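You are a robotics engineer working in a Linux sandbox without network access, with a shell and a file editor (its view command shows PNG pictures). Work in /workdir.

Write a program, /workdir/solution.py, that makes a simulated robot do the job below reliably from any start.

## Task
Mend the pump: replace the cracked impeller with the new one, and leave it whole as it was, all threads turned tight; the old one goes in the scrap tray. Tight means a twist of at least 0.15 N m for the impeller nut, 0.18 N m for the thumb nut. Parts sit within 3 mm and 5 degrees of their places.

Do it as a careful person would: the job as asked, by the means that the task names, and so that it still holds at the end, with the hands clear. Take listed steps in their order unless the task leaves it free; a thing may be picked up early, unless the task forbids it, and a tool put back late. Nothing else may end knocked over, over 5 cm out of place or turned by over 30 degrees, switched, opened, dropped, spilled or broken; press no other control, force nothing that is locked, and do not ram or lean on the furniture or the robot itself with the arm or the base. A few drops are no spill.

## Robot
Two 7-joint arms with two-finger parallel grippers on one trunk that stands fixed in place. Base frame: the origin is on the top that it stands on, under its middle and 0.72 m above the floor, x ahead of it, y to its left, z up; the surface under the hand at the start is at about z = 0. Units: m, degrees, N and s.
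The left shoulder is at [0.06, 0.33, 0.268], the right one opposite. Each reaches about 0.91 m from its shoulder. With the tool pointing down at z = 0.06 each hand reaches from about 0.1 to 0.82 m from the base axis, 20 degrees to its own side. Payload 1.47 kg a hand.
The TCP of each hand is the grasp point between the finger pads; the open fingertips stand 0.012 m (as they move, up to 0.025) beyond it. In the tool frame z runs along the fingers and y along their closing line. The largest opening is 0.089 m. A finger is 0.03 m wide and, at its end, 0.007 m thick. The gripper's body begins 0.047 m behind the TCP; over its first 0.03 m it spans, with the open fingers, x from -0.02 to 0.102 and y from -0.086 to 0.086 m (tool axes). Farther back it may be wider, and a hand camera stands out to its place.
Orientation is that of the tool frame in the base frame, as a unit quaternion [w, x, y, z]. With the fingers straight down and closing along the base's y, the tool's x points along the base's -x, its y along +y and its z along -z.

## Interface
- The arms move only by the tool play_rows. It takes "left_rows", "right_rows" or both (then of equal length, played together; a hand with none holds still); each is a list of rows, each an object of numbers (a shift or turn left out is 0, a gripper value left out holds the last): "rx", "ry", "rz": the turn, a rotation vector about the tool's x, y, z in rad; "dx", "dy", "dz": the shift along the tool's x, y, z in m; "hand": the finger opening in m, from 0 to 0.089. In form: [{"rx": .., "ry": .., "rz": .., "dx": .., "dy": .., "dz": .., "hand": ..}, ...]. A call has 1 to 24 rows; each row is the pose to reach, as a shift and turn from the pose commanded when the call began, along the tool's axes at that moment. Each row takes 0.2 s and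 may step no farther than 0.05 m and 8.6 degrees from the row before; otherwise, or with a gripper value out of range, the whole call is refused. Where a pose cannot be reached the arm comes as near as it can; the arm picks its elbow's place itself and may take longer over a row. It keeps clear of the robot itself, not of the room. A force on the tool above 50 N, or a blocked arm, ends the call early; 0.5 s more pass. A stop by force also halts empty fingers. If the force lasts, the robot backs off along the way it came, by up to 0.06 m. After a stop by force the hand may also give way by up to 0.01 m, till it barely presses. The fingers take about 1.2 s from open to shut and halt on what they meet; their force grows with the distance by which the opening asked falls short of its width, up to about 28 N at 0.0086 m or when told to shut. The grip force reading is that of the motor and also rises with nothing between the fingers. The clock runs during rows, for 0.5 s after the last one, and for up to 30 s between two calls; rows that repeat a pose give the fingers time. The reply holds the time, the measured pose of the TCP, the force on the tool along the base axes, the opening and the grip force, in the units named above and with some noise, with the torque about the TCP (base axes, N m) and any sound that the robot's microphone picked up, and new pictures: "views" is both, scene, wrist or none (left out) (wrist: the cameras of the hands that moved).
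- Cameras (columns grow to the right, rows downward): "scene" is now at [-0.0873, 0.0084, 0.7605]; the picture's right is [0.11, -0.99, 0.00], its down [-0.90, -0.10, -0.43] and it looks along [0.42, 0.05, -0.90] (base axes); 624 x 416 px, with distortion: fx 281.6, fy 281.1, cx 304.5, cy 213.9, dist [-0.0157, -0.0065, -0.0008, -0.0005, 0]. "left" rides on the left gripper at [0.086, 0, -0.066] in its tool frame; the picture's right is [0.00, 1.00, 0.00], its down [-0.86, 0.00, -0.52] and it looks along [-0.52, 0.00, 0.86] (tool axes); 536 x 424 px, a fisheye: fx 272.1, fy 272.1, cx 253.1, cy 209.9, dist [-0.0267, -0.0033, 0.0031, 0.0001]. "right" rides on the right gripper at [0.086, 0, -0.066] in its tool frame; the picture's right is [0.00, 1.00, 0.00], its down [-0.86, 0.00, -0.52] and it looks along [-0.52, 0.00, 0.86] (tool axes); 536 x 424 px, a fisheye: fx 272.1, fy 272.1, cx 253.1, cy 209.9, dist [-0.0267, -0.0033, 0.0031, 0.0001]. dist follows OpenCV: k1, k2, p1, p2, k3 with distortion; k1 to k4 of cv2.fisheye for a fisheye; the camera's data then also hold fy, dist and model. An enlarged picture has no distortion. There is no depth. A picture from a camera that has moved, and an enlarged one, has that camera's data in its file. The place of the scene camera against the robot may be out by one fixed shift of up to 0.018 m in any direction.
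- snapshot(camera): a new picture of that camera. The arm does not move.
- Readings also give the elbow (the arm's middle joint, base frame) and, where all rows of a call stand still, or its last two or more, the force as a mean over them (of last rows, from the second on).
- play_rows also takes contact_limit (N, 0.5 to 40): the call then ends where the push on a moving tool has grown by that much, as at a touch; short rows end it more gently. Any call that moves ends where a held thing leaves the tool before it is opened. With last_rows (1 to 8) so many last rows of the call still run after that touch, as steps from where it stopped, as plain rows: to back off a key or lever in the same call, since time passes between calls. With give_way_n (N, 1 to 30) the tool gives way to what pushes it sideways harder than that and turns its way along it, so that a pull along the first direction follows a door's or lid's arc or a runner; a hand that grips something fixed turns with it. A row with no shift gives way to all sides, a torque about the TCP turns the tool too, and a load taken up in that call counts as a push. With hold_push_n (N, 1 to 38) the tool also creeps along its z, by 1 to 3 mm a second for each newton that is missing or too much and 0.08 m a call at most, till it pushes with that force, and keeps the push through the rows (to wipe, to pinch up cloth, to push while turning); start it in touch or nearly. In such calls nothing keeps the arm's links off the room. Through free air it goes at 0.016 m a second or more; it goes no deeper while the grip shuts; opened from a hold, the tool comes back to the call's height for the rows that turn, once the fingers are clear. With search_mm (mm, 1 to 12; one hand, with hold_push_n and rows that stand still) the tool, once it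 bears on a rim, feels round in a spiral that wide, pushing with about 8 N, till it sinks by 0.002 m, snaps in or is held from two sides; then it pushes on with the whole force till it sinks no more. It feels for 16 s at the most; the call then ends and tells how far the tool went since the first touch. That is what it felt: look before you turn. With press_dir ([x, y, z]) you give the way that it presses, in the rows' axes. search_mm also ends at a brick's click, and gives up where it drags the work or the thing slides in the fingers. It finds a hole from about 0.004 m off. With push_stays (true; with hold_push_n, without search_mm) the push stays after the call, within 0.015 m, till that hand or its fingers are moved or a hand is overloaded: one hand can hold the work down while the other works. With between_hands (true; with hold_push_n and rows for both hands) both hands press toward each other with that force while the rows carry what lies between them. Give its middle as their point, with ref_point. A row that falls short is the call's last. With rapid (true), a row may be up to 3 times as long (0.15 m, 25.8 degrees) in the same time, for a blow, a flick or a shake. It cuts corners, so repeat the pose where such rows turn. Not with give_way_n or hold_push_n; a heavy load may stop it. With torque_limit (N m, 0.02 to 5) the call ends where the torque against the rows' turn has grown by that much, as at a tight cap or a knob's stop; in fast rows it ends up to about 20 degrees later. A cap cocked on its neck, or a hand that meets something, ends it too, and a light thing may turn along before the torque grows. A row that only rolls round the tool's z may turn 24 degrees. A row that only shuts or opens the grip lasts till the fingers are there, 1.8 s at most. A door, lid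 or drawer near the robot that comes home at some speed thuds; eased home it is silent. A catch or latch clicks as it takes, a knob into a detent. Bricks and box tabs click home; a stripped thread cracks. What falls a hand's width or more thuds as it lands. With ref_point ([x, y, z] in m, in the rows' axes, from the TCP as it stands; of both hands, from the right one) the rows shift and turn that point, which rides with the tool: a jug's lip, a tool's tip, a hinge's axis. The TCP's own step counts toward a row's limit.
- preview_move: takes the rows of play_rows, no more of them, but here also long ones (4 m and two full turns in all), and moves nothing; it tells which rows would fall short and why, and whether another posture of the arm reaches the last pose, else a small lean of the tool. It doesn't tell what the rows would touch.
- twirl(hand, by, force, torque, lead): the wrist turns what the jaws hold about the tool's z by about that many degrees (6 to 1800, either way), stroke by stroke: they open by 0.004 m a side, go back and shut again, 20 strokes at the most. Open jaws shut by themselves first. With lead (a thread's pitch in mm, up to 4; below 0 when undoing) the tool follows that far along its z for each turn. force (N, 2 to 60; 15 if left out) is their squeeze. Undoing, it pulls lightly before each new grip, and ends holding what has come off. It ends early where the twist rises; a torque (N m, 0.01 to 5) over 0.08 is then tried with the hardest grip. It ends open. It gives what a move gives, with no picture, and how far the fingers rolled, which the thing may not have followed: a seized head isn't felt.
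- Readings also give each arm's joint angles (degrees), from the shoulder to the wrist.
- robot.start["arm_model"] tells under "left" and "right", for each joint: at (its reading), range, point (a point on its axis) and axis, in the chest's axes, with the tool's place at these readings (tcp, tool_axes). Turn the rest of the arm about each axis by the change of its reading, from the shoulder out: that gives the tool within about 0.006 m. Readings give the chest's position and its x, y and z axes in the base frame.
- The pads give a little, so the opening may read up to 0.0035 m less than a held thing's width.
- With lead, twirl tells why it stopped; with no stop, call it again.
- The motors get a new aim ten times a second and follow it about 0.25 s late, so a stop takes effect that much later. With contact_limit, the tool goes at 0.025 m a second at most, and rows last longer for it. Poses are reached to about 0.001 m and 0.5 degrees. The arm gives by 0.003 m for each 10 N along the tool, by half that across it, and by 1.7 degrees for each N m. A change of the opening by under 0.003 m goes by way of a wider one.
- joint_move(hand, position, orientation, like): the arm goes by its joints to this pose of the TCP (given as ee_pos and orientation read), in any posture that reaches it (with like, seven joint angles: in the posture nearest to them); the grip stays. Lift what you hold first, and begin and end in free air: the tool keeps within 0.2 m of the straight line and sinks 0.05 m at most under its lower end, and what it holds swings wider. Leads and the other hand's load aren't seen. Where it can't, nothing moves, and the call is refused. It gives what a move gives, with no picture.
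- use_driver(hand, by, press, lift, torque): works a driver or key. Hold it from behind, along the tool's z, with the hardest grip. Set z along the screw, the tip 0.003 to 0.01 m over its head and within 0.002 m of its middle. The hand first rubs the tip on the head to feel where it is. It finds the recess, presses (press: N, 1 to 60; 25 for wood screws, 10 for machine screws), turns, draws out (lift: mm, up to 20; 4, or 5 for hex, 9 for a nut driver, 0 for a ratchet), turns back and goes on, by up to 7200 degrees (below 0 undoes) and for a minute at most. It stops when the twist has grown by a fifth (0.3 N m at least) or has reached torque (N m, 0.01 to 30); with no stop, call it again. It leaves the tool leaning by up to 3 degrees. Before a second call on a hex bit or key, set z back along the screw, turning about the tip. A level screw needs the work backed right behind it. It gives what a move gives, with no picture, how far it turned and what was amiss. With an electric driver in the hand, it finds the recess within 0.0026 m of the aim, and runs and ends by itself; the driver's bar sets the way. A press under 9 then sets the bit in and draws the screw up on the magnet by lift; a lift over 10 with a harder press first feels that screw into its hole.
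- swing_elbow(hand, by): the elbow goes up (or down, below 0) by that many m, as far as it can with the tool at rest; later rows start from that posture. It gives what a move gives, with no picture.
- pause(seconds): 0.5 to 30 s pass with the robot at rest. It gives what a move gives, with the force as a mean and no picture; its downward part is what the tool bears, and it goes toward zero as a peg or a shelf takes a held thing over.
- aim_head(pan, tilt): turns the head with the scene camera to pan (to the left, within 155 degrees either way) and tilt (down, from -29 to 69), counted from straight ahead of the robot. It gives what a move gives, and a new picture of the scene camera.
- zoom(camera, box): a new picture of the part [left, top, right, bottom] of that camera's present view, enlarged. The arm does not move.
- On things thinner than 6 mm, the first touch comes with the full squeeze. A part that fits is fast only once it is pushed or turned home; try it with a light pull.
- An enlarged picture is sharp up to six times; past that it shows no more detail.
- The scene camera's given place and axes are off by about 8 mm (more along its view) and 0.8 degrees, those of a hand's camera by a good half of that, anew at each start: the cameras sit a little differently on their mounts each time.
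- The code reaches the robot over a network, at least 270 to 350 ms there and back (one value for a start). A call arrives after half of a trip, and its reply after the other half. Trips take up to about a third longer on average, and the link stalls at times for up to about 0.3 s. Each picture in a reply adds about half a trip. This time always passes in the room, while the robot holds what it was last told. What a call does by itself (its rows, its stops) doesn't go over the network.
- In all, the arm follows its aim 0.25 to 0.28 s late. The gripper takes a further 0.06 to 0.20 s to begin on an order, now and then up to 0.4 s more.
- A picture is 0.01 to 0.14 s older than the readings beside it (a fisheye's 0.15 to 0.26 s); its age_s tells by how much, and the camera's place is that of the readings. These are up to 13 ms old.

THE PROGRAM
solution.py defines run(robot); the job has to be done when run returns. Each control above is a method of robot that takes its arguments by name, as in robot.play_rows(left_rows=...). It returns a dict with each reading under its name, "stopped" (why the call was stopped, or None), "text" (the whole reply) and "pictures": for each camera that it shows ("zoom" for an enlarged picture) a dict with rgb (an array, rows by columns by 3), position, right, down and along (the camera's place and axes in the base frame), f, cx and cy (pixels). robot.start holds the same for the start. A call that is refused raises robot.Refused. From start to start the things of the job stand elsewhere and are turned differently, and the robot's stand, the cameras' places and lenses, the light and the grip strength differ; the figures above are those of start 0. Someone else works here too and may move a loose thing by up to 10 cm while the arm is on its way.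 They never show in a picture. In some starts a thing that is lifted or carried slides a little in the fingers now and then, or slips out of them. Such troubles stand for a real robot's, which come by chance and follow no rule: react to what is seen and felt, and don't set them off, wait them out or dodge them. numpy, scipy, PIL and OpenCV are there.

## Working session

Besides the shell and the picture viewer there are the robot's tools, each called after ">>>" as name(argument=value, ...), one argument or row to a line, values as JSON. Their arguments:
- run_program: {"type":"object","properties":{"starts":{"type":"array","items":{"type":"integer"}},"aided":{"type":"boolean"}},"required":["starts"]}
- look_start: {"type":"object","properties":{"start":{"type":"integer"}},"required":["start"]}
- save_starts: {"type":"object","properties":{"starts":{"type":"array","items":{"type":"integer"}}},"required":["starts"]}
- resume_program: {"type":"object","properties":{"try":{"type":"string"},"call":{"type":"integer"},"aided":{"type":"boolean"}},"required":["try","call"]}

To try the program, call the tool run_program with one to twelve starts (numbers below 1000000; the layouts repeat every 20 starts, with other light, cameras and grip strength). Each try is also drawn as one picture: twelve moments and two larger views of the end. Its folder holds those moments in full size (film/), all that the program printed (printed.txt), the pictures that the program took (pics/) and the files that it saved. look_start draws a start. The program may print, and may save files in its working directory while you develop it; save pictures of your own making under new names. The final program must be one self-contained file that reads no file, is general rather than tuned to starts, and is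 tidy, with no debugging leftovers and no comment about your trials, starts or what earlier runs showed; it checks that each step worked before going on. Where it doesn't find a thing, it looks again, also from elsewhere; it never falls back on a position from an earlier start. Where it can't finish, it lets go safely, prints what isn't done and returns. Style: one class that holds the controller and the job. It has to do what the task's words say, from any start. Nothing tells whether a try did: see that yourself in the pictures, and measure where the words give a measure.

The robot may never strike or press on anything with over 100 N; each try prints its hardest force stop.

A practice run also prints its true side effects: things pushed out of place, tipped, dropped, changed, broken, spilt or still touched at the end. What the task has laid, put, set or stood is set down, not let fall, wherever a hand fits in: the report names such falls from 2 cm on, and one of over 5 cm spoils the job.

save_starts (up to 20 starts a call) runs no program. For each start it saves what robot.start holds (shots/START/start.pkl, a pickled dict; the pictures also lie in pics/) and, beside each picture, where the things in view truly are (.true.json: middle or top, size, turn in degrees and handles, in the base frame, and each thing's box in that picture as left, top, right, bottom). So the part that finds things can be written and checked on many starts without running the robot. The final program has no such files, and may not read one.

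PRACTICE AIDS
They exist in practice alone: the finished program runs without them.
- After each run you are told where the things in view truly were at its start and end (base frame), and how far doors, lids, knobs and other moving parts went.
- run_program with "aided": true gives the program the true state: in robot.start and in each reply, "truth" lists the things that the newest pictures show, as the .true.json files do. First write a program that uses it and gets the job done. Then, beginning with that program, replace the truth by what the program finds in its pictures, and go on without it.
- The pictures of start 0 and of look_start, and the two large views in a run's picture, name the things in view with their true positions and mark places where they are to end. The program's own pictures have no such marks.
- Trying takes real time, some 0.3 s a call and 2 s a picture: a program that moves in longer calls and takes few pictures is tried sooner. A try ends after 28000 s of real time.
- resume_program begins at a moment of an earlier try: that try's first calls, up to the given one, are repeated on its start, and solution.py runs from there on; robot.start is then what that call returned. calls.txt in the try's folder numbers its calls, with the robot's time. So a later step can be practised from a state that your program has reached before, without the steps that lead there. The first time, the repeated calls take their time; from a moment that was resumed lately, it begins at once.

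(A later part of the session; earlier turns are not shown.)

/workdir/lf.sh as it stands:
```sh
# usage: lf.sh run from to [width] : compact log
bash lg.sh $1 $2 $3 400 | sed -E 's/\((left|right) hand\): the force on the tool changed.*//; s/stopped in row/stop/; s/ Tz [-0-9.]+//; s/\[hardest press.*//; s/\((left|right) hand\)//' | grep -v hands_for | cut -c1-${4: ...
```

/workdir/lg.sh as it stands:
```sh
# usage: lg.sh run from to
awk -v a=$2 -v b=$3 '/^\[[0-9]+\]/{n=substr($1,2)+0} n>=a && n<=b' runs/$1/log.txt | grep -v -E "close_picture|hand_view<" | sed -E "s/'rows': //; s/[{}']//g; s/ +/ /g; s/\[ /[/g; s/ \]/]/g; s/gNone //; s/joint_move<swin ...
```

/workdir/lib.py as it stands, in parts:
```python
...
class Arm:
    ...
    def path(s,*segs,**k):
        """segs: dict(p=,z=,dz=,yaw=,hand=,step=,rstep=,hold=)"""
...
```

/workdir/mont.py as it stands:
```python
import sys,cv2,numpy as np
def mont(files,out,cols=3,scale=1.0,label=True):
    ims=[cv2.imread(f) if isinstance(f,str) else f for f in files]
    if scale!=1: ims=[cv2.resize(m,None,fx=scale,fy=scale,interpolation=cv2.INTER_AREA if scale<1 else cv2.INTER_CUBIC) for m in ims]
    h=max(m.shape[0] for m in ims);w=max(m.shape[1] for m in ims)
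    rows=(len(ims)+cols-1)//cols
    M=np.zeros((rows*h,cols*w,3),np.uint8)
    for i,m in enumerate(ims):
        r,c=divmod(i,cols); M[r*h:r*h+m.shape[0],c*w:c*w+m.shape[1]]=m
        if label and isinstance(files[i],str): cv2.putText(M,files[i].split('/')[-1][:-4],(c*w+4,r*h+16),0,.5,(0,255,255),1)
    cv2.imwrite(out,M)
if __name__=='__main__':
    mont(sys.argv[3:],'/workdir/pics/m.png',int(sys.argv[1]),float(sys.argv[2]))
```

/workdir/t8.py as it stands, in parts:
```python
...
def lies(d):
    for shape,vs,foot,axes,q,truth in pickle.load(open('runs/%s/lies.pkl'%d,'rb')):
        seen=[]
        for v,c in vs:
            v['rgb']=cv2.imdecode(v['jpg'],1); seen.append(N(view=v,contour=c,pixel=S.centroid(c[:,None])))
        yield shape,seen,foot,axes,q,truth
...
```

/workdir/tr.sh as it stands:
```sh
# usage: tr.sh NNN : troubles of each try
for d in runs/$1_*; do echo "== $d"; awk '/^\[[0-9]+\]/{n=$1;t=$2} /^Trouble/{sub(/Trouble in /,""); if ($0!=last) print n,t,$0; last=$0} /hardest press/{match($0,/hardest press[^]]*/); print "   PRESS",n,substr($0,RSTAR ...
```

>>> run_program(
  starts=[102,105,106,109,111,114,116,119,100,115,117,118],
  aided=true,
)

```text
start 102: the program ran to its end; ended at 931 s after 385 calls; force stops 0; side effects: none; picture: runs/019_start102/film.png
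truly, at the start (base frame, m): new impeller middle [0.246, -0.156, 0.015], turned 35.0 degrees; impeller guard middle [0.24, 0.113, 0.117], turned -135.0 degrees; impeller nut middle [0.24, 0.113, 0.12], turned -135.0 degrees; thumb nut middle [0.285, 0.158, 0.149], turned -135.0 degrees; thumb nut middle [0.196, 0.069, 0.149], turned -135.0 degrees; cracked impeller middle [0.239, 0.111, 0.095], turned -135.0 degrees; pump scrap top [0.52, 0.371, 0.004], turned -135.0 degrees; leaflet middle [0.659, 0.143, 0.133], turned -133.0 degrees
truly, at the end (base frame, m): new impeller middle [0.24, 0.115, 0.095], turned 105.0 degrees; impeller guard middle [0.241, 0.114, 0.116], turned -135.0 degrees; impeller nut middle [0.24, 0.113, 0.12], turned 81.0 degrees; thumb nut middle [0.285, 0.158, 0.149], turned 97.0 degrees; thumb nut middle [0.196, 0.069, 0.149], turned 84.0 degrees; cracked impeller middle [0.525, 0.368, 0.019], turned 5.0 degrees; pump scrap top [0.52, 0.371, 0.004], turned -135.0 degrees
The pump is mended. troubles 1

start 105: the program ran to its end; ended at 864 s after 349 calls; force stops 0; side effects: none; picture: runs/019_start105/film.png
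truly, at the start (base frame, m): new impeller middle [0.195, -0.09, 0.015], turned 141.0 degrees; impeller guard middle [0.24, 0.113, 0.117], turned -135.0 degrees; impeller nut middle [0.24, 0.113, 0.12], turned -135.0 degrees; thumb nut middle [0.285, 0.158, 0.149], turned -135.0 degrees; thumb nut middle [0.196, 0.069, 0.149], turned -135.0 degrees; cracked impeller middle [0.239, 0.111, 0.095], turned -135.0 degrees; pump scrap top [0.52, 0.371, 0.004], turned -135.0 degrees; leaflet middle [0.636, 0.131, 0.133], turned -152.0 degrees; scrap tray middle [0.52, 0.371, 0.015], turned -135.0 degrees
truly, at the end (base frame, m): new impeller middle [0.238, 0.111, 0.095], turned -135.0 degrees; impeller guard middle [0.24, 0.114, 0.116], turned -135.0 degrees; impeller nut middle [0.24, 0.113, 0.12], turned 105.0 degrees; thumb nut middle [0.285, 0.158, 0.149], turned 117.0 degrees; thumb nut middle [0.196, 0.069, 0.149], turned -108.0 degrees; cracked impeller middle [0.527, 0.374, 0.019], turned 5.0 degrees; pump scrap top [0.52, 0.371, 0.004], turned -135.0 degrees
The pump is mended. troubles 0

start 106: the program ran to its end; ended at 1124 s after 509 calls; force stops 0; side effects: none; picture: runs/019_start106/film.png
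truly, at the start (base frame, m): new impeller middle [0.069, 0.087, 0.015], turned -98.0 degrees; impeller guard middle [0.24, 0.113, 0.117], turned -135.0 degrees; impeller nut middle [0.24, 0.113, 0.12], turned -135.0 degrees; thumb nut middle [0.285, 0.158, 0.149], turned -135.0 degrees; thumb nut middle [0.196, 0.069, 0.149], turned -135.0 degrees; cracked impeller middle [0.239, 0.111, 0.095], turned -135.0 degrees; pump scrap top [0.52, 0.371, 0.004], turned -135.0 degrees; scrap tray middle [0.52, 0.371, 0.015], turned -135.0 degrees
truly, at the end (base frame, m): new impeller middle [0.239, 0.111, 0.095], turned -134.0 degrees; impeller guard middle [0.241, 0.114, 0.116], turned -135.0 degrees; impeller nut middle [0.24, 0.113, 0.12], turned 87.0 degrees; thumb nut middle [0.285, 0.158, 0.149], turned 62.0 degrees; thumb nut middle [0.196, 0.069, 0.149], turned 87.0 degrees; cracked impeller middle [0.528, 0.372, 0.019], turned 5.0 degrees; pump scrap top [0.52, 0.371, 0.004], turned -135.0 degrees
The pump is mended. troubles 2

start 109: the program ran to its end; ended at 914 s after 385 calls; force stops 0; side effects: none; picture: runs/019_start109/film.png
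truly, at the start (base frame, m): new impeller middle [0.107, 0.09, 0.015], turned -131.0 degrees; impeller guard middle [0.24, 0.184, 0.117], turned -135.0 degrees; impeller nut middle [0.24, 0.184, 0.12], turned -135.0 degrees; thumb nut middle [0.285, 0.228, 0.149], turned -135.0 degrees; thumb nut middle [0.196, 0.139, 0.149], turned -135.0 degrees; cracked impeller middle [0.239, 0.182, 0.095], turned -135.0 degrees; pump scrap top [0.52, 0.442, 0.004], turned -135.0 degrees; leaflet middle [0.553, 0.093, 0.133], turned -134.0 degrees; scrap tray middle [0.52, 0.442, 0.015], turned -135.0 degrees
truly, at the end (base frame, m): new impeller middle [0.239, 0.182, 0.095], turned -135.0 degrees; impeller guard middle [0.241, 0.183, 0.116], turned -135.0 degrees; impeller nut middle [0.24, 0.184, 0.12], turned 95.0 degrees; thumb nut middle [0.285, 0.228, 0.149], turned 84.0 degrees; thumb nut middle [0.196, 0.139, 0.149], turned 14.0 degrees; cracked impeller middle [0.527, 0.436, 0.019], turned -167.0 degrees; pump scrap top [0.52, 0.442, 0.004], turned -135.0 degrees
The pump is mended. troubles 2

start 111: the program ran to its end; ended at 1175 s after 534 calls; force stops 0; side effects: none; picture: runs/019_start111/film.png
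truly, at the start (base frame, m): new impeller middle [0.211, -0.122, 0.015], turned 101.0 degrees; impeller guard middle [0.24, 0.113, 0.117], turned -135.0 degrees; impeller nut middle [0.24, 0.113, 0.12], turned -135.0 degrees; thumb nut middle [0.285, 0.158, 0.149], turned -135.0 degrees; thumb nut middle [0.196, 0.069, 0.149], turned -135.0 degrees; cracked impeller middle [0.239, 0.111, 0.095], turned -135.0 degrees; pump scrap top [0.52, 0.371, 0.004], turned -135.0 degrees; leaflet middle [0.604, 0.15, 0.133], turned -142.0 degrees; scrap tray middle [0.52, 0.371, 0.015], turned -135.0 degrees
truly, at the end (base frame, m): new impeller middle [0.24, 0.116, 0.095], turned 105.0 degrees; impeller guard middle [0.369, 0.068, 0.044], turned -177.0 degrees; impeller nut middle [0.24, 0.113, 0.12], turned 116.0 degrees; thumb nut middle [0.319, -0.051, 0.01], turned 76.0 degrees; thumb nut middle [0.159, -0.03, 0.01], turned 108.0 degrees; cracked impeller middle [0.528, 0.372, 0.019], turned 5.0 degrees; pump scrap top [0.52, 0.371, 0.004], turned -135.0 degrees
Not done: fit the guard; fit the near thumb nut; fit the far troubles 13

start 114: the program ran to its end; ended at 1024 s after 439 calls; force stops 0; side effects: none; picture: runs/019_start114/film.png
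truly, at the start (base frame, m): new impeller middle [0.023, -0.112, 0.015], turned -54.0 degrees; impeller guard middle [0.17, 0.042, 0.117], turned -135.0 degrees; impeller nut middle [0.17, 0.042, 0.12], turned -135.0 degrees; thumb nut middle [0.214, 0.087, 0.149], turned -135.0 degrees; thumb nut middle [0.125, -0.002, 0.149], turned -135.0 degrees; cracked impeller middle [0.168, 0.041, 0.095], turned -135.0 degrees; pump scrap top [0.449, 0.301, 0.004], turned -135.0 degrees; scrap tray middle [0.449, 0.301, 0.015], turned -135.0 degrees; leaflet middle [0.616, 0.093, 0.133], turned -141.0 degrees
truly, at the end (base frame, m): new impeller middle [0.169, 0.045, 0.095], turned 105.0 degrees; impeller guard middle [0.169, 0.042, 0.117], turned -135.0 degrees; impeller nut middle [0.17, 0.042, 0.12], turned 164.0 degrees; thumb nut middle [0.299, 0.19, 0.01], turned 59.0 degrees; thumb nut middle [0.087, -0.043, 0.01], turned -83.0 degrees; cracked impeller middle [0.45, 0.304, 0.019], turned -4.0 degrees; pump scrap top [0.449, 0.301, 0.004], turned -135.0 degrees
Not done: fit the near thumb nut; fit the far thumb nut troubles 12

start 116: the program ran to its end; ended at 902 s after 367 calls; force stops 0; side effects: none; picture: runs/019_start116/film.png
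truly, at the start (base frame, m): new impeller middle [0.27, 0.284, 0.015], turned 9.0 degrees; impeller guard middle [0.17, 0.113, 0.117], turned -135.0 degrees; impeller nut middle [0.17, 0.113, 0.12], turned -135.0 degrees; thumb nut middle [0.214, 0.158, 0.149], turned -135.0 degrees; thumb nut middle [0.125, 0.069, 0.149], turned -135.0 degrees; cracked impeller middle [0.168, 0.111, 0.095], turned -135.0 degrees; pump scrap top [0.449, 0.371, 0.004], turned -135.0 degrees; leaflet middle [0.488, 0.09, 0.133], turned -148.0 degrees; scrap tray middle [0.449, 0.371, 0.015], turned -135.0 degrees
truly, at the end (base frame, m): new impeller middle [0.172, 0.113, 0.095], turned -15.0 degrees; impeller guard middle [0.17, 0.114, 0.116], turned -135.0 degrees; impeller nut middle [0.17, 0.113, 0.12], turned 108.0 degrees; thumb nut middle [0.214, 0.158, 0.149], turned 117.0 degrees; thumb nut middle [0.125, 0.069, 0.149], turned 64.0 degrees; cracked impeller middle [0.453, 0.371, 0.019], turned 6.0 degrees; pump scrap top [0.449, 0.371, 0.004], turned -135.0 degrees
The pump is mended. troubles 1

start 119: the program ran to its end; ended at 982 s after 389 calls; force stops 0; side effects: none; picture: runs/019_start119/film.png
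truly, at the start (base frame, m): new impeller middle [0.229, -0.014, 0.015], turned -152.0 degrees; impeller guard middle [0.24, 0.2, 0.117], turned -90.0 degrees; impeller nut middle [0.24, 0.2, 0.12], turned -90.0 degrees; thumb nut middle [0.24, 0.263, 0.149], turned -90.0 degrees; thumb nut middle [0.24, 0.137, 0.149], turned -90.0 degrees; cracked impeller middle [0.24, 0.197, 0.095], turned -90.0 degrees; pump scrap top [0.255, 0.58, 0.004], turned -90.0 degrees; leaflet middle [0.503, 0.447, 0.133], turned -110.0 degrees; scrap tray middle [0.255, 0.58, 0.015], turned -90.0 degrees
truly, at the end (base frame, m): new impeller middle [0.242, 0.201, 0.095], turned 31.0 degrees; impeller guard middle [0.24, 0.199, 0.116], turned -90.0 degrees; impeller nut middle [0.24, 0.2, 0.12], turned 122.0 degrees; thumb nut middle [0.24, 0.263, 0.149], turned -71.0 degrees; thumb nut middle [0.24, 0.137, 0.149], turned 66.0 degrees; cracked impeller middle [0.257, 0.583, 0.019], turned 53.0 degrees; pump scrap top [0.255, 0.58, 0.004], turned -90.0 degrees
The pump is mended. troubles 2

start 100: the program ran to its end; ended at 854 s after 347 calls; force stops 0; side effects: none; picture: runs/019_start100/film.png
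truly, at the start (base frame, m): new impeller middle [0.121, -0.054, 0.015], turned 145.0 degrees; impeller guard middle [0.17, 0.113, 0.117], turned -135.0 degrees; impeller nut middle [0.17, 0.113, 0.12], turned -135.0 degrees; thumb nut middle [0.214, 0.158, 0.149], turned -135.0 degrees; thumb nut middle [0.125, 0.069, 0.149], turned -135.0 degrees; cracked impeller middle [0.168, 0.111, 0.095], turned -135.0 degrees; pump scrap top [0.449, 0.371, 0.004], turned -135.0 degrees; leaflet middle [0.497, 0.053, 0.133], turned -139.0 degrees; scrap tray middle [0.449, 0.371, 0.015], turned -135.0 degrees
truly, at the end (base frame, m): new impeller middle [0.168, 0.111, 0.095], turned -135.0 degrees; impeller guard middle [0.171, 0.113, 0.116], turned -135.0 degrees; impeller nut middle [0.17, 0.113, 0.12], turned 85.0 degrees; thumb nut middle [0.214, 0.158, 0.149], turned 87.0 degrees; thumb nut middle [0.125, 0.069, 0.149], turned 93.0 degrees; cracked impeller middle [0.455, 0.372, 0.019], turned 6.0 degrees; pump scrap top [0.449, 0.371, 0.004], turned -135.0 degrees
The pump is mended. troubles 0

start 115: the program ran to its end; ended at 1372 s after 690 calls; force stops 0; side effects: none; picture: runs/019_start115/film.png
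truly, at the start (base frame, m): new impeller middle [0.121, -0.04, 0.015], turned 117.0 degrees; impeller guard middle [0.219, -0.205, 0.117], turned 135.0 degrees; impeller nut middle [0.219, -0.205, 0.12], turned 135.0 degrees; thumb nut middle [0.264, -0.25, 0.149], turned 135.0 degrees; thumb nut middle [0.175, -0.161, 0.149], turned 135.0 degrees; cracked impeller middle [0.217, -0.203, 0.095], turned 135.0 degrees; pump scrap top [0.477, -0.484, 0.004], turned 135.0 degrees; leaflet middle [0.223, -0.627, 0.133], turned 131.0 degrees
truly, at the end (base frame, m): new impeller middle [0.121, -0.04, 0.015], turned 117.0 degrees; impeller guard middle [0.34, -0.09, 0.044], turned 138.0 degrees; impeller nut middle [0.22, 0.011, 0.011], turned 26.0 degrees; thumb nut middle [0.38, -0.171, 0.01], turned -17.0 degrees; thumb nut middle [0.239, -0.051, 0.01], turned 0.0 degrees; cracked impeller middle [0.36, -0.374, 0.015], turned -82.0 degrees; pump scrap top [0.477, -0.484, 0.004], turned 135.0 degrees
Not done: put the cracked impeller in the scrap tray; fit th troubles 12

start 117: the program ran to its end; ended at 369 s after 179 calls; force stops 0; side effects: none; picture: runs/019_start117/film.png
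truly, at the start (base frame, m): new impeller middle [0.11, -0.111, 0.015], turned 57.0 degrees; impeller guard middle [0.134, 0.078, 0.117], turned -135.0 degrees; impeller nut middle [0.134, 0.078, 0.12], turned -135.0 degrees; thumb nut middle [0.179, 0.122, 0.149], turned -135.0 degrees; thumb nut middle [0.09, 0.033, 0.149], turned -135.0 degrees; cracked impeller middle [0.133, 0.076, 0.095], turned -135.0 degrees; pump scrap top [0.414, 0.336, 0.004], turned -135.0 degrees; leaflet middle [0.572, 0.17, 0.133], turned -143.0 degrees; scrap tray middle [0.414, 0.336, 0.015], turned -135.0 degrees
truly, at the end (base frame, m): new impeller middle [0.11, -0.111, 0.015], turned 57.0 degrees; impeller guard middle [0.28, 0.01, 0.044], turned -108.0 degrees; impeller nut middle [0.134, 0.078, 0.12], turned -135.0 degrees; thumb nut middle [0.3, 0.19, 0.01], turned 53.0 degrees; thumb nut middle [0.219, -0.07, 0.01], turned -179.0 degrees; cracked impeller middle [0.133, 0.076, 0.095], turned -135.0 degrees; pump scrap top [0.414, 0.336, 0.004], turned -135.0 degrees
Not done: take off the impeller nut; see how the shaft is tu troubles 12

start 118: the program ran to its end; ended at 953 s after 400 calls; force stops 0; side effects: none; picture: runs/019_start118/film.png
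truly, at the start (base frame, m): new impeller middle [0.105, -0.037, 0.015], turned -141.0 degrees; impeller guard middle [0.17, 0.113, 0.117], turned -135.0 degrees; impeller nut middle [0.17, 0.113, 0.12], turned -135.0 degrees; thumb nut middle [0.214, 0.158, 0.149], turned -135.0 degrees; thumb nut middle [0.125, 0.069, 0.149], turned -135.0 degrees; cracked impeller middle [0.168, 0.111, 0.095], turned -135.0 degrees; pump scrap top [0.449, 0.371, 0.004], turned -135.0 degrees; leaflet middle [0.518, 0.034, 0.133], turned -140.0 degrees; scrap tray middle [0.449, 0.371, 0.015], turned -135.0 degrees
truly, at the end (base frame, m): new impeller middle [0.168, 0.111, 0.095], turned -135.0 degrees; impeller guard middle [0.17, 0.114, 0.116], turned -135.0 degrees; impeller nut middle [0.17, 0.113, 0.12], turned 8.0 degrees; thumb nut middle [0.214, 0.158, 0.149], turned 80.0 degrees; thumb nut middle [0.125, 0.069, 0.149], turned -166.0 degrees; cracked impeller middle [0.454, 0.371, 0.019], turned 6.0 degrees; pump scrap top [0.449, 0.371, 0.004], turned -135.0 degrees
The pump is mended. troubles 1
```

```bash
cd /workdir; bash tr.sh 019 | grep -v PRESS; grep "leant on" runs/019_*/log.txt | cut -c1-300
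```

```text
== runs/019_start100
== runs/019_start102
[210] 496 'fit the impeller nut': the fingers did not close on the impeller nut
== runs/019_start105
== runs/019_start106
[109] 256 'take off the far thumb nut': the far thumb nut is no longer between the fingers
[406] 864 'fit the guard': the guard does not go home
== runs/019_start109
[197] 465 'fit the new impeller': the fingers did not close on the new impeller
[221] 505 'fit the new impeller': joint_move was refused: it found no way there; nothing moved
== runs/019_start111
[162] 394 'take off the impeller nut': the impeller nut is no longer between the fingers
[275] 643 'fit the guard': the guard is no longer between the fingers
[299] 691 'fit the guard': the fingers met something on their way to the guard
== runs/019_start114
[294] 698 'fit the near thumb nut': the near thumb nut is no longer between the fingers
[308] 724 'fit the near thumb nut': the near thumb nut lies where no hand fits in
== runs/019_start115
[209] 493 'put the cracked impeller in the scrap tray': the fingers did not close on the cracked impeller
[268] 609 'put the cracked impeller in the scrap tray': the scrap tray is not found
== runs/019_start116
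[262] 628 'fit the guard': the guard sits badly in the fingers
== runs/019_start117
[166] 352 'take off the impeller nut': the impeller nut is not seen in its place on the pump
== runs/019_start118
[202] 473 'fit the new impeller': the fingers did not close on the new impeller
== runs/019_start119
[135] 316 'take off the impeller nut': the impeller nut is not seen in its place on the pump
[208] 500 'fit the new impeller': the fingers did not close on the new impeller
```

```bash
cd /workdir && bash lf.sh 019_start117 160 172 200; bash lf.sh 019_start119 131 138 200; bash lf.sh 019_start115 186 300 190 | grep -v "JM<travel"
```

```text
[160] 345 lift<set_down 4 g0.042499999999999996 [0. 0. -60. -0.] r [280.6 9.1 154.] yaw 72 F [0.3,-0.5,-0.4] gap 43.0 
 FIT 16 guard at [281.6 11.2 1.6] d [1.6 1.2 1.6] [72.1 0.8 -0.5] q 0.79
Done: take off the guard
STEP take off the impeller nut call 161
[163] 349 JM<travel r [280.2 9.8 164.6] yaw 72 F [-0.3,-0.3,0.2] gap 69.9 q [55 -7 1 136 0 51 -15] 
[164] 350 JM<travel r [302.4 52.3 186.3] yaw 76 F [-0.3,-0.1,0.8] gap 69.9 q [55 0 1 124 0 55 -18] 
[165] 352 JM<travel r [135.7 77.5 220.4] yaw 79 F [-0.1,0.0,0.6] gap 69.9 q [76 -10 2 129 0 60 0] 
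 FIT 17 cap nut at [135.2 78.2 113.1] d [0.2 0.6 3.1] [45.1 0.9 -0.1] q 0.87
Trouble in take off the impeller nut: the impeller nut is not seen in its place on the pump
 FIT 18 cap nut at [135.2 78.3 113.4] d [0.2 0.8 3.4] [45.1 0.7 -0.1] q 0.87
Trouble in take off the impeller nut: the impeller nut is not seen in its place on the pump
 FIT 19 cap nut at [135.3 78.3 113.3] d [0.2 0.8 3.3] [45.1 0.8 -0.2] q 0.89
Trouble in take off the impeller nut: the impeller nut is not seen in its place on the pump
 FIT 20 cap nut at [135.2 78.3 113.3] d [0.2 0.8 3.3] [45.1 0.9 -0.1] q 0.89
Trouble in take off the impeller nut: the impeller nut is not seen in its place on the pump
 FIT 21 cap nut at [135.2 78.2 113.1] d [0.2 0.7 3.1] [45.1 0.8 -0.1] q 0.89
Trouble in take off the impeller nut: the impeller nut is not seen in its place on the pump
 FIT 22 cap nut at [135.2 78.3 113.3] d [0.2 0.7 3.3] [45.1 0.8 -0.2] q 0.87
Trouble in take off the impeller nut: the impeller nut is not seen in its place on the pump
 FIT 23 cap nut at [135.2 78.3 113.2] d [0.2 0.7 3.2] [45.1 0.8 -0.2] q 0.89
Trouble in take off the impeller nut: the impeller nut is not seen in its place on the pump

[131] 312 lift<set_down 4 g0.042499999999999996 [0. 0. -60. -0.] r [359.8 -9.3 155.2] yaw 92 F [0.4,0.0,1.6] gap 42.8 
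 FIT 17 guard at [359.5 -7.9 1.1] d [-0.5 2.1 1.1] [91.7 0.5 -0.4] q 0.76
Done: take off the guard
STEP take off the impeller nut call 132
[134] 316 JM<travel r [239.4 200.1 220.2] yaw 71 F [0.4,-0.1,0.1] gap 70.2 q [69 17 2 95 0 67 0] 
 FIT 18 cap nut at [240. 200.9 113.6] d [0.3 1.2 3.6] [90.2 0.8 -1.] q 0.81
Trouble in take off the impeller nut: the impeller nut is not seen in its place on the pump
 FIT 19 cap nut at [239.8 200.8 113.] d [-0. 1.1 3.] [90.2 0.9 -1.1] q 0.80
[137] 316 turn_range<unscrew<take_off 17 [0. 0. 82. -160.] [every row is in reach]
[138] 316 turn_range<unscrew<take_off 17 [0. 0. 82. 160.] [every row is in reach]

[186] 443 joint_raise_arms<use r [240.8 -115.9 984.9] yaw 70 F [-0.2,-0.3,0.4] gap 88.8 q [46 1 4 6 0 81 0] 
[187] 446 JM<use l [304. 38.7 420.2] yaw -50 F [0.2,-0.1,0.3] gap 69.8 q [49 -16 0 102 0 93 0] 
[189] 451 grasp<take_off 2 g0.039 [0. 0. 0. -0.] l [220.2 -204.4 219.9] yaw -45 F [-0.1,-0.5,-1.0] gap 38.8 
[190] 456 lift<lower CL: 5,20 [0. 0. 96. -0.] l [220.3 -204.5 123.8] yaw -45 F [-1.2,-0.3,0.7] gap 38.8 
[191] 458 grasp<take_off 1 g0 [0. 0. 0. -0.] l [219.8 -205. 124.3] yaw -45 F [-1.3,-1.4,1.4] gap 21.9 
[192] 460 lift<draw_out CL: 14,6 [0. 0. -30. -0.] l [219.1 -205.2 154.4] yaw -45 F [0.9,0.6,0.4] gap 21.9 
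[193] 462 lift<back_off 4 [0. 0. -70. -0.] l [219.2 -206.6 224.1] yaw -45 F [0.2,1.1,-0.5] gap 21.9 
[196] 469 lift<lower CL: 4,14 [0. 0. 69. -0.] l [161. 70.9 44.2] yaw -24 F [-0.5,0.3,-0.7] gap 21.9 stop 10 
[197] 471 lift<set_down 4 g0.0399 [0. 0. -60. -0.] l [158.4 70.9 105.] yaw -24 F [0.1,0.9,-0.9] gap 39.7 
 FIT 20 impeller at [159.7 71.5 -1.2] d [-0.3 1.5 -1.2] [-83.6 0.1 0.5] q 0.83
[200] 477 joint_raise_arms<use l [240.3 115.4 984.6] yaw 38 F [0.2,-0.6,0.4] gap 39.7 q [48 2 3 5 -1 82 0] 
[201] 480 JM<use r [304.1 -39.2 419.5] yaw 50 F [-0.7,0.4,0.0] gap 88.8 q [50 -16 0 102 0 94 0] 
 FIT 21 impeller at [155.7 71.7 -5.1] d [-4.8 0.5 -5.1] [-84. -0.2 1.1] q 0.86
[206] 487 grasp<pick_up 2 g0.049 [-0.2 -3. 0. -0.5] r [159. 72.9 103.6] yaw 36 F [0.2,-0.4,0.3] gap 48.9 
[207] 490 lift<lower CL: 5,12 [0. 0. 60. -0.] r [158.8 74.5 44.4] yaw 36 F [-0.8,0.0,0.6] gap 48.9 
[208] 492 centre<grasp 1 [-0.4 0.4 0. -0.] r [158.9 73.2 43.7] yaw 36 F [-0.7,-0.2,-0.2] gap 48.9 
[209] 493 grasp<pick_up 1 g0 [0. 0. 0. -0.] r [158.9 73.2 43.8] yaw 36 F [0.1,-0.7,0.4] gap 0.0 
Trouble in put the cracked impeller in the scrap tray: the fingers did not close on the cracked impeller
[210] 496 lift<back_off 3 g0.045 [0. 0. -30. -0.] r [158.9 72.8 75.3] yaw 36 F [0.4,-0.4,0.2] gap 45.0 
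 FIT 22 impeller at [131.2 90.5 -3.2] d [-27.4 16.9 -3.2] [-90.3 -3.3 -1.6] q 0.20
[224] 523 joint_raise_arms<use r [240.7 -114.6 984.6] yaw 25 F [-0.2,-0.1,-0.2] gap 69.7 q [47 2 5 5 -3 82 0] 
[225] 526 JM<use l [304.2 39.2 420.1] yaw -50 F [0.1,-0.3,0.6] gap 39.7 q [49 -16 0 102 0 94 0] 
 LIE 0 impeller 4 foot [103.1 103.8 -1.4] lean 0 head -165 q 0.94 [([0.121,-0.04,0.015],0),([0.1,0.104,0.015],0)]
[240] 557 joint_raise_arms<use l [239.8 115.7 985.2] yaw 110 F [-0.1,0.5,1.0] gap 70.6 q [48 2 5 5 -4 82 0] 
[241] 560 JM<use r [303.9 -38.3 418.9] yaw 50 F [0.4,0.2,-0.1] gap 69.7 q [50 -16 0 102 0 94 0] 
 FIT 23 impeller at [98.9 99.5 -5.1] d [-4.2 -4.3 -5.1] [34.9 -0.9 0.3] q 0.83
[246] 569 grasp<pick_up 2 g0.049 [-0.6 -4.3 0. 0.2] r [98.4 103. 103.7] yaw 95 F [0.0,0.7,1.0] gap 48.9 
[247] 572 lift<lower CL: 5,12 [0. 0. 60. -0.] r [98.7 104. 43.9] yaw 95 F [0.0,0.2,0.2] gap 48.9 
[248] 573 centre<grasp 1 [-0.7 0. 0. -0.] r [99. 102.8 43.8] yaw 95 F [0.2,-0.8,0.6] gap 48.9 
[249] 575 grasp<pick_up 1 g0 [0. 0. 0. -0.] r [99. 102.8 43.9] yaw 95 F [-0.4,0.2,-0.3] gap 21.8 
[250] 576 lift<back_off 2 [0. 0. -20. -0.] r [98.6 102.8 64.8] yaw 95 F [-0.3,0.1,-0.3] gap 21.8 
Trouble in put the cracked impeller in the scrap tray: the scrap tray is not found
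[270] 615 lift<lower CL: 4,14 [0. 0. 69. -0.] r [360.5 -369.6 43.8] yaw 97 F [0.3,0.6,0.2] gap 21.8 stop 10 
[271] 618 lift<set_down 4 g0.0398 [0. 0. -60. -0.] r [361.6 -367.8 103.7] yaw 97 F [-0.1,0.7,-0.9] gap 39.7 
 FIT 24 impeller at [356.9 -373.4 -4.8] d [-3.1 -3.4 -4.8] [37.2 -0.9 0.5] q 0.83
 LIE 1 tray 4 foot [476.6 -485.8 2.] lean 1 head -96 q 0.95 [([0.477,-0.484,0.015],0)]
 FIT 25 impeller at [359.7 -364.5 -5.5] d [2.9 5.7 -5.5] [37.3 0.9 0.5] q 0.88
[289] 648 grasp<pick_up 2 g0.049 [3.9 -5.9 0. 0.1] r [363. -365.1 104.7] yaw -23 F [0.0,-1.2,0.1] gap 49.7 
[290] 651 lift<lower CL: 5,12 [0. 0. 60. -0.] r [362.6 -367. 44.5] yaw -23 F [-0.2,-0.4,-0.5] gap 49.7 
[291] 652 centre<grasp 1 [-0.1 -0.5 0. -0.] r [362.9 -367. 44.9] yaw -23 F [-0.7,0.4,-0.4] gap 49.7 
[292] 654 centre<grasp 1 [-0.3 -0.4 0. -0.] r [362.8 -366. 44.9] yaw -23 F [-0.3,0.5,0.2] gap 49.7 
[293] 656 grasp<pick_up 1 g0 [0. 0. 0. -0.] r [362.9 -366. 44.9] yaw -23 F [-0.1,-0.3,0.7] gap 21.9 
[294] 657 lift<back_off 2 [0. 0. -20. -0.] r [362.6 -365.6 64.] yaw -23 F [-0.4,0.8,-0.1] gap 21.9 
```

```bash
cd /workdir && bash lf.sh 019_start111 268 345 230 | grep -v "JM<travel.*gap [67]"; bash lf.sh 019_start114 286 322 230; bash lf.sh 019_start116 258 263 200; bash lf.sh 019_start109 215 226 200
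```

```text
 FIT 28 guard at [341.2 -148.9 0.6] d [0.9 0.9 0.6] [47.8 0.6 -0.6] q 0.75
[271] 635 grasp<pick_up 2 g0.04 [0.4 0.1 0. -0.] r [339.9 -149.3 153.9] yaw 48 F [-0.4,-0.4,0.9] gap 40.0 
[272] 638 lift<lower CL: 5,12 [0. 0. 60. -0.] r [340.7 -149.9 94.2] yaw 48 F [0.7,-0.2,-0.2] gap 40.0 
[273] 640 grasp<pick_up 1 g0 [0. 0. 0. -0.] r [340.7 -149.9 94.4] yaw 48 F [-0.7,0.2,0.2] gap 24.4 
[274] 641 lift<back_off 2 [0. 0. -20. -0.] r [339.8 -150.3 113.7] yaw 48 F [0.8,0.0,-0.8] gap 24.4 
[275] 643 JM<travel r [340.4 -149.2 224.3] yaw 48 F [0.6,-0.6,-0.1] gap 0.0 q [32 -26 0 142 0 63 -15] 
Trouble in fit the guard: the guard is no longer between the fingers
[276] 645 lift<back_off 1 g0.045 [0. 0. 0. -0.] r [340.5 -149.6 224.4] yaw 48 F [0.4,0.2,0.3] gap 44.7 
 LIE 1 guard 3 foot [359. 68.5 75.] lean 154 head -106 q 0.80 [([0.354,0.053,0.043],149)]
 LIE 2 guard 4 foot [359. 68.5 75.] lean 154 head -106 q 0.80 [([0.354,0.053,0.043],149)]
 LIE 3 guard 5 foot [359. 68.5 75.] lean 154 head -106 q 0.80 [([0.354,0.053,0.043],149)]
[298] 689 grasp<rescue 2 g0.041999999999999996 [-0. -0. 0. -0.] r [348.3 30. 132.8] yaw -101 F [-0.3,-0.8,0.8] gap 42.2 
[299] 691 lift<lower CL: 5,21 [0. 0. 105. -0.] r [348.4 30. 119.1] yaw -101 F [0.6,-0.7,0.4] gap 42.2 stop 5 
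Trouble in fit the guard: the fingers met something on their way to the guard
[300] 693 lift<back_off 4 [0. 0. -70. -0.] r [347.6 28.4 190.6] yaw -101 F [0.3,-1.0,0.6] gap 42.2 
 LIE 4 guard 3 foot [363.6 71.4 77.5] lean 149 head -118 q 0.81 [([0.355,0.054,0.043],149)]
 LIE 5 guard 4 foot [363.6 71.4 77.5] lean 149 head -118 q 0.81 [([0.355,0.054,0.043],149)]
 LIE 6 guard 5 foot [363.6 71.4 77.5] lean 149 head -118 q 0.81 [([0.355,0.054,0.043],149)]
[322] 736 grasp<rescue 2 g0.041999999999999996 [0. 0. 0. -0.] r [343. 33.2 167.8] yaw -92 F [0.6,0.2,0.5] gap 41.9 
[323] 739 lift<lower CL: 5,22 [0. 0. 140. -0.] r [342.2 33.7 113.5] yaw -92 F [-1.5,0.2,2.6] gap 42.5 stop 11 
Trouble in fit the guard: the fingers met something on their way to the guard
[324] 741 lift<back_off 5 [0. 0. -80. -0.] r [342.9 33.7 193.8] yaw -92 F [-0.1,0.0,-0.3] gap 42.0 

 FIT 30 thumb nut at [220. -110.3 0.5] d [0.4 0.1 0.5] [-145. 0.6 -0.5] q 0.94
[287] 684 grasp<pick_up 2 g0.043 [-0.1 -0.2 0. -0.] r [219.6 -110.7 87.] yaw -36 F [-0.4,0.9,-0.4] gap 42.8 
[288] 688 lift<lower CL: 5,12 [0. 0. 60. -0.] r [220.8 -111.2 27.8] yaw -36 F [0.0,-0.1,-0.1] gap 42.8 
[289] 689 centre<grasp 1 [-0.9 -0.1 0. -0.] r [219.7 -110.2 28.2] yaw -36 F [-0.1,-0.3,-0.8] gap 42.8 
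[290] 690 grasp<pick_up 1 g0 [0. 0. 0. -0.] r [219.8 -110.3 28.2] yaw -36 F [-0.2,1.6,-0.4] gap 27.0 
[291] 692 lift<back_off 2 [0. 0. -20. -0.] r [219.3 -110.8 47.6] yaw -36 F [0.4,0.4,-0.4] gap 27.0 
[292] 694 JM<travel r [218.8 -109.3 177.2] yaw -36 F [-0.5,0.0,-1.2] gap 27.0 q [51 -37 3 158 2 59 88] 
[293] 696 JM<travel r [200.4 -77.9 186.7] yaw 12 F [-0.4,-0.3,-0.4] gap 0.0 q [58 -34 2 154 1 59 47] stopped : the held thing left the tool; the commanded pose is now the measured one [heard: thud]
[294] 698 feel<check_hold<swing_to r [200.4 -78.1 186.7] yaw 12 F [0.2,0.7,-0.2] gap 0.0 
Trouble in fit the near thumb nut: the near thumb nut is no longer between the fingers
[295] 700 lift<back_off 1 g0.045 [0. 0. 0. -0.] r [200.4 -78.1 186.6] yaw 12 F [0.0,-0.7,0.2] gap 45.1 
[298] 705 JM<travel r [166.2 -67.6 162.7] yaw -56 F [0.1,0.3,0.1] gap 70.0 q [67 -33 0 158 0 55 123] 
[299] 706 JM<travel r [136. -64.1 141.9] yaw -55 F [0.1,-0.1,-0.1] gap 70.0 q [71 -32 2 161 1 51 128] 
[300] 707 JM<travel r [100.6 -66.6 119.5] yaw -55 F [-0.2,-0.5,-0.4] gap 70.0 q [78 -32 3 165 2 47 134] 
[302] 710 JM<travel r [100.9 -65.2 190.] yaw -55 F [0.7,0.3,0.2] gap 70.0 q [77 -40 3 157 2 62 134] 
[303] 712 JM<travel r [110.7 -39.2 194.5] yaw 15 F [-0.4,-0.3,-0.7] gap 70.0 q [77 -33 2 152 1 60 64] 
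 LIE 0 thumb nut 2 foot [88.1 -42.2 20.] lean 180 head 10 q 0.94 [([0.17,0.042,0.12],0),([0.299,0.19,0.01],0),([0.087,-0.043,0.01],180)]
[305] 716 JM<travel r [305. -39.5 420.4] yaw 50 F [-0.9,0.4,-0.3] gap 70.0 q [51 -16 -1 102 0 94 0] 
[306] 719 joint_raise_arms<use r [239.3 -116.2 985.4] yaw -110 F [0.9,0.3,0.4] gap 70.0 q [48 2 4 5 -2 82 0] 
[307] 722 JM<use l [304.4 39. 419.7] yaw -50 F [0.2,-0.4,0.3] gap 39.5 q [48 -16 1 102 0 93 0] 
Trouble in fit the near thumb nut: the near thumb nut lies where no hand fits in
[310] 728 joint_raise_arms<use l [240.4 115.5 985.] yaw -115 F [-0.9,0.7,1.0] gap 70.5 q [46 1 7 6 -3 81 0] 
[311] 731 JM<use r [304.2 -39.2 420.3] yaw 50 F [0.4,-0.3,-0.1] gap 70.0 q [49 -16 0 102 0 94 0] 
[312] 734 JM<travel r [304.3 -38.6 420.1] yaw -55 F [0.0,-0.3,-0.1] gap 70.0 q [46 -16 2 102 0 94 104] 
[313] 737 JM<travel r [101.1 -63. 129.9] yaw -55 F [0.4,-0.2,-0.7] gap 70.0 q [78 -33 3 164 2 49 134] 
[314] 738 JM<travel r [101.4 -63.3 120.1] yaw -55 F [-0.4,0.6,0.1] gap 70.0 q [77 -31 3 164 2 46 134] 
[316] 740 JM<travel r [101.3 -63.4 190.4] yaw -55 F [-0.3,-0.2,0.1] gap 70.0 q [76 -39 4 157 3 62 133] 
[317] 743 JM<travel r [110.7 -35.7 194.4] yaw 14 F [-0.2,-0.2,-0.3] gap 70.0 q [77 -32 2 152 1 60 64] 
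 LIE 1 thumb nut 2 foot [88.4 -41.3 20.4] lean 175 head -110 q 0.94 [([0.17,0.042,0.12],0),([0.299,0.19,0.01],0),([0.087,-0.043,0.01],180)]
[319] 748 JM<travel r [304.6 -39.4 420.2] yaw 50 F [-0.9,-1.3,0.3] gap 70.0 q [51 -16 -1 102 0 94 0] 
[320] 751 joint_raise_arms<use r [239.5 -115.6 985.4] yaw 6 F [-0.2,1.6,-1.0] gap 70.0 q [48 1 3 7 -2 81 0] 
[321] 754 JM<use l [304.6 38.9 419.9] yaw -50 F [-0.4,0.2,-0.7] gap 70.5 q [49 -16 0 101 0 94 0] 
Trouble in fit the near thumb nut: the near thumb nut lies where no hand fits in

[258] 624 JM<travel r [261.3 -129.8 323.5] yaw -15 F [-0.1,0.3,-0.7] gap 24.3 q [43 -38 1 134 0 83 59] 
[259] 627 JM<travel r [229.8 36. 324.2] yaw 24 F [1.3,0.4,-0.8] gap 24.3 q [62 -14 2 116 0 78 40] 
[260] 628 JM<travel r [170.5 112.8 274.3] yaw 45 F [0.4,-0.2,-1.4] gap 24.3 q [67 -4 7 113 0 70 30] 
 TRUE in hand [(impeller guard,array([-0.5,-0.8,-53.3]),0)]
 FIT 28 guard at [170.9 111.9 176.7] d [0.4 -0.9 -3.6] [44.4 -0.1 -0.6] q 0.61
 TRUE in hand [(impeller guard,array([-0.5,-0.8,-53.3]),0)]
 FIT 29 guard at [170.9 111.9 176.8] d [0.4 -0.9 -3.5] [44.4 -0.1 -0.4] q 0.59
Trouble in fit the guard: the guard sits badly in the fingers
[263] 631 JM<travel r [229.3 32.5 323.6] yaw 24 F [-1.0,-0.6,-0.7] gap 24.3 q [61 -15 3 117 0 78 40] 

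[215] 495 JM<travel r [29.8 117.7 104.1] yaw 106 F [-1.8,0.3,0.5] gap 69.7 q [87 6 6 131 -1 42 -11] 
 FIT 23 impeller at [29.7 117.5 0.7] d [0. -0.3 0.7] [105.2 -0.4 -0.2] q 0.87
[217] 498 grasp<pick_up 2 g0.039 [-0.6 -0.1 0. -0.7] r [29.9 117.7 104.] yaw 105 F [0.1,-0.3,-0.2] gap 38.7 
[218] 501 lift<lower CL: 5,12 [0. 0. 60. -0.] r [30.9 117. 43.9] yaw 105 F [0.0,1.0,0.3] gap 38.7 
[219] 502 centre<grasp 1 [0.3 -0.6 0. -0.] r [29.1 117.2 43.8] yaw 105 F [1.0,-0.3,0.3] gap 38.7 
[220] 504 grasp<pick_up 1 g0 [0. 0. 0. -0.] r [29.2 117.2 43.7] yaw 105 F [0.2,0.2,-0.1] gap 21.9 
[221] 505 lift<back_off 2 [0. 0. -20. -0.] r [29.2 116.9 64.1] yaw 105 F [0.7,-0.3,-0.2] gap 21.9 
Trouble in fit the new impeller: joint_move was refused: it found no way there; nothing moved
[222] 508 JM<travel r [79.9 99.8 134.2] yaw 105 F [-0.4,0.6,-1.6] gap 21.9 q [87 0 0 133 0 46 -17] 
[223] 509 JM<travel r [159.6 49.6 133.9] yaw 105 F [0.0,-0.1,-0.5] gap 21.9 q [73 -6 1 141 0 45 -30] 
[224] 510 JM<travel r [160.4 49.4 84.] yaw 105 F [-1.0,-1.2,-0.9] gap 21.9 q [73 0 2 143 0 36 -30] 
[225] 513 lift<lower CL: 4,14 [0. 0. 69. -0.] r [159.9 49.8 43.7] yaw 105 F [-0.1,-0.6,1.8] gap 21.9 stop 10 
[226] 516 lift<set_down 4 g0.0399 [0. 0. -60. -0.] r [160.5 48.5 104.] yaw 105 F [-0.7,0.0,0.7] gap 39.8 
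```

```bash
cd /workdir && bash lf.sh 019_start115 250 268 150; ls runs/019_start115/pics | grep png | tr '\n' ' ' | cut -c1-1800; echo; grep -n "snapshot\|zoom" runs/019_start115/calls.txt | sed -n 30,62p | tr '\n' ' '; cat t8.py
```

```text
[250] 576 lift<back_off 2 [0. 0. -20. -0.] r [98.6 102.8 64.8] yaw 95 F [-0.3,0.1,-0.3] gap 21.8 
[251] 580 JM<travel r [99.1 102.3 93.8] yaw -20 F [-0.7,0.0,-0.5] gap 21.8 q [87 5 -2 135 0 39 104] 
[252] 583 JM<travel r [477.6 -480.5 169.8] yaw -20 F [0.4,-0.3,-0.6] gap 21.8 q [6 -1 -25 128 0 52 0] 
[255] 588 JM<travel r [477.8 -480.1 419.7] yaw -140 F [0.0,-0.1,-0.2] gap 21.8 q [-11 -4 -7 89 0 94 120] 
[257] 591 JM<travel r [460.4 -497.7 173.5] yaw -161 F [-0.2,-0.7,0.0] gap 21.8 q [-14 -2 -8 129 0 53 138] 
[259] 594 JM<travel r [484.1 -514.9 172.6] yaw -91 F [0.4,-0.1,0.8] gap 21.8 q [-14 2 -9 123 0 54 66] 
[261] 598 JM<travel r [500.9 -499.7 138.3] yaw -21 F [0.7,-0.3,-0.7] gap 21.8 q [-15 7 -5 124 1 48 0] 
[263] 601 JM<travel r [493.7 -472.2 138.7] yaw 49 F [-0.3,0.4,-0.1] gap 21.8 q [-16 4 -1 127 0 48 -67] 
[265] 604 JM<travel r [477.3 -480.2 419.7] yaw -20 F [0.3,-0.4,-1.1] gap 21.8 q [-16 -3 -2 89 0 94 0] 
[267] 609 JM<travel r [478. -480.5 420.1] yaw 100 F [0.5,-0.9,0.2] gap 21.8 q [-12 -3 -6 89 0 94 -119] 
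Trouble in put the cracked impeller in the scrap tray: the scrap tray is not found

000_left.png 000_right.png 000_scene.png 004_scene.png 005_scene.png 006_scene.png 010_zoom.png 011_zoom.png 014_zoom.png 015_zoom.png 017_zoom.png 018_zoom.png 021_zoom.png 022_zoom.png 024_zoom.png 025_zoom.png 028_left.png 030_left.png 033_left.png 038_zoom.png 042_zoom.png 091_zoom.png 097_zoom.png 141_zoom.png 145_zoom.png 158_zoom.png 164_zoom.png 206_zoom.png 211_zoom.png 219_right.png 237_zoom.png 244_zoom.png 255_right.png 259_zoom.png 260_right.png 269_left.png 271_left.png 273_left.png 277_left.png 280_left.png 287_zoom.png 296_right.png 297_right.png 299_right.png 301_right.png 303_right.png 305_right.png 307_right.png 309_right.png 311_right.png 316_zoom.png 317_right.png 320_right.png 322_right.png 324_right.png 326_right.png 328_right.png 330_right.png 333_zoom.png 341_right.png 342_right.png 344_right.png 346_right.png 348_right.png 350_right.png 352_right.png 355_right.png 357_right.png 361_zoom.png 362_right.png 365_right.png 367_right.png 369_right.png 371_right.png 373_right.png 376_right.png 378_zoom.png 384_right.png 385_right.png 387_right.png 389_right.png 391_right.png 393_right.png 395_right.png 397_right.png 400_right.png 404_zoom.png 405_right.png 408_right.png 410_right.png 412_right.png 414_right.png 416_right.png 418_right.png 420_zoom.png 427_right.png 428_right.png 430_right.png 432_right.png 434_right.png 436_right.png 438_right.png 440_right.png 442_right.png 446_zoom.png 447_right.png 451_right.png 453_right.png 455_right.png 457_right.png 459_right.png 461_right.png 463_zoom.png 470_right.png 471_right.png 474_right.png 476_right.png 478_right.png 480_right.png 482_right.png 484_right.png 486_right.png 490_zoom.png 491_right.png 494_right.png 496_right.png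 498_right.png 500_right.png 503_right.png 505_right.png 507_zoom.png 513_right

228:228 532.2 s snapshot 230:230 535.6 s snapshot 232:232 538.9 s snapshot 236:236 544.4 s snapshot 238:238 547.8 s snapshot 245:245 566.7 s zoom 253:253 583.5 s snapshot 254:254 584.1 s snapshot 256:256 588.4 s snapshot 258:258 591.3 s snapshot 260:260 594.7 s snapshot 262:262 598.1 s snapshot 264:264 601.4 s snapshot 266:266 604.8 s snapshot 268:268 609.0 s snapshot 272:272 617.8 s zoom 273:273 618.4 s snapshot 276:276 623.2 s snapshot 278:278 626.6 s snapshot 280:280 630.1 s snapshot 282:282 633.4 s snapshot 284:284 636.8 s snapshot 286:286 642.6 s snapshot 288:288 646.2 s zoom 296:296 660.2 s snapshot 297:297 660.8 s snapshot 299:299 665.1 s snapshot 301:301 668.0 s snapshot 303:303 671.4 s snapshot 305:305 674.8 s snapshot 307:307 678.0 s snapshot 309:309 682.1 s snapshot 311:311 686.3 s snapshot import pickle,sys,cv2,numpy as np
from types import SimpleNamespace as N
import solution as S
def lies(d):
    for shape,vs,foot,axes,q,truth in pickle.load(open('runs/%s/lies.pkl'%d,'rb')):
        seen=[]
        for v,c in vs:
            v['rgb']=cv2.imdecode(v['jpg'],1); seen.append(N(view=v,contour=c,pixel=S.centroid(c[:,None])))
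        yield shape,seen,foot,axes,q,truth
if __name__=='__main__':
    L=list(lies(sys.argv[1])); rows=[]
    for i in sys.argv[2:]:
        shape,seen,*_=L[int(i)]; row=[]
        for p in seen:
            r=int(np.ptp(p.contour,axis=0).max()*.75); im=cv2.getRectSubPix(p.view['rgb'],(2*r,2*r),tuple(map(float,p.pixel))); im=cv2.resize(im,(240,240),interpolation=cv2.INTER_CUBIC)
            cv2.polylines(im,[np.int32((p.contour-p.pixel)*120/r+120)],True,(255,0,255)); row.append(im)
        rows.append(np.hstack(row+[np.zeros((240,240,3),np.uint8)]*(4-len(row))))
    cv2.imwrite('pics/m.png',np.vstack(rows)[...,::-1])
```

```bash
cd /workdir && P=runs/019_start115/pics; python3 mont.py 3 0.9 $P/296_right.png $P/299_right.png $P/301_right.png $P/305_right.png $P/219_right.png $P/322_right.png && cp pics/m.png pics/m1.png; python3 - <<'EOF'
import sys; sys.path.insert(0,'.')
from t8 import *
rows=[]
for d,i in (('019_start111',3),('019_start114',0)):
    shape,seen,*_=list(lies(d))[i]
    rows+=[p.view['rgb'] for p in seen]
rows=rows[:4]+rows[-2:]
cv2.imwrite('pics/m2.png',np.vstack([np.hstack(rows[:3]),np.hstack(rows[3:6])])[...,::-1])
EOF
```

```text
(no output)
```

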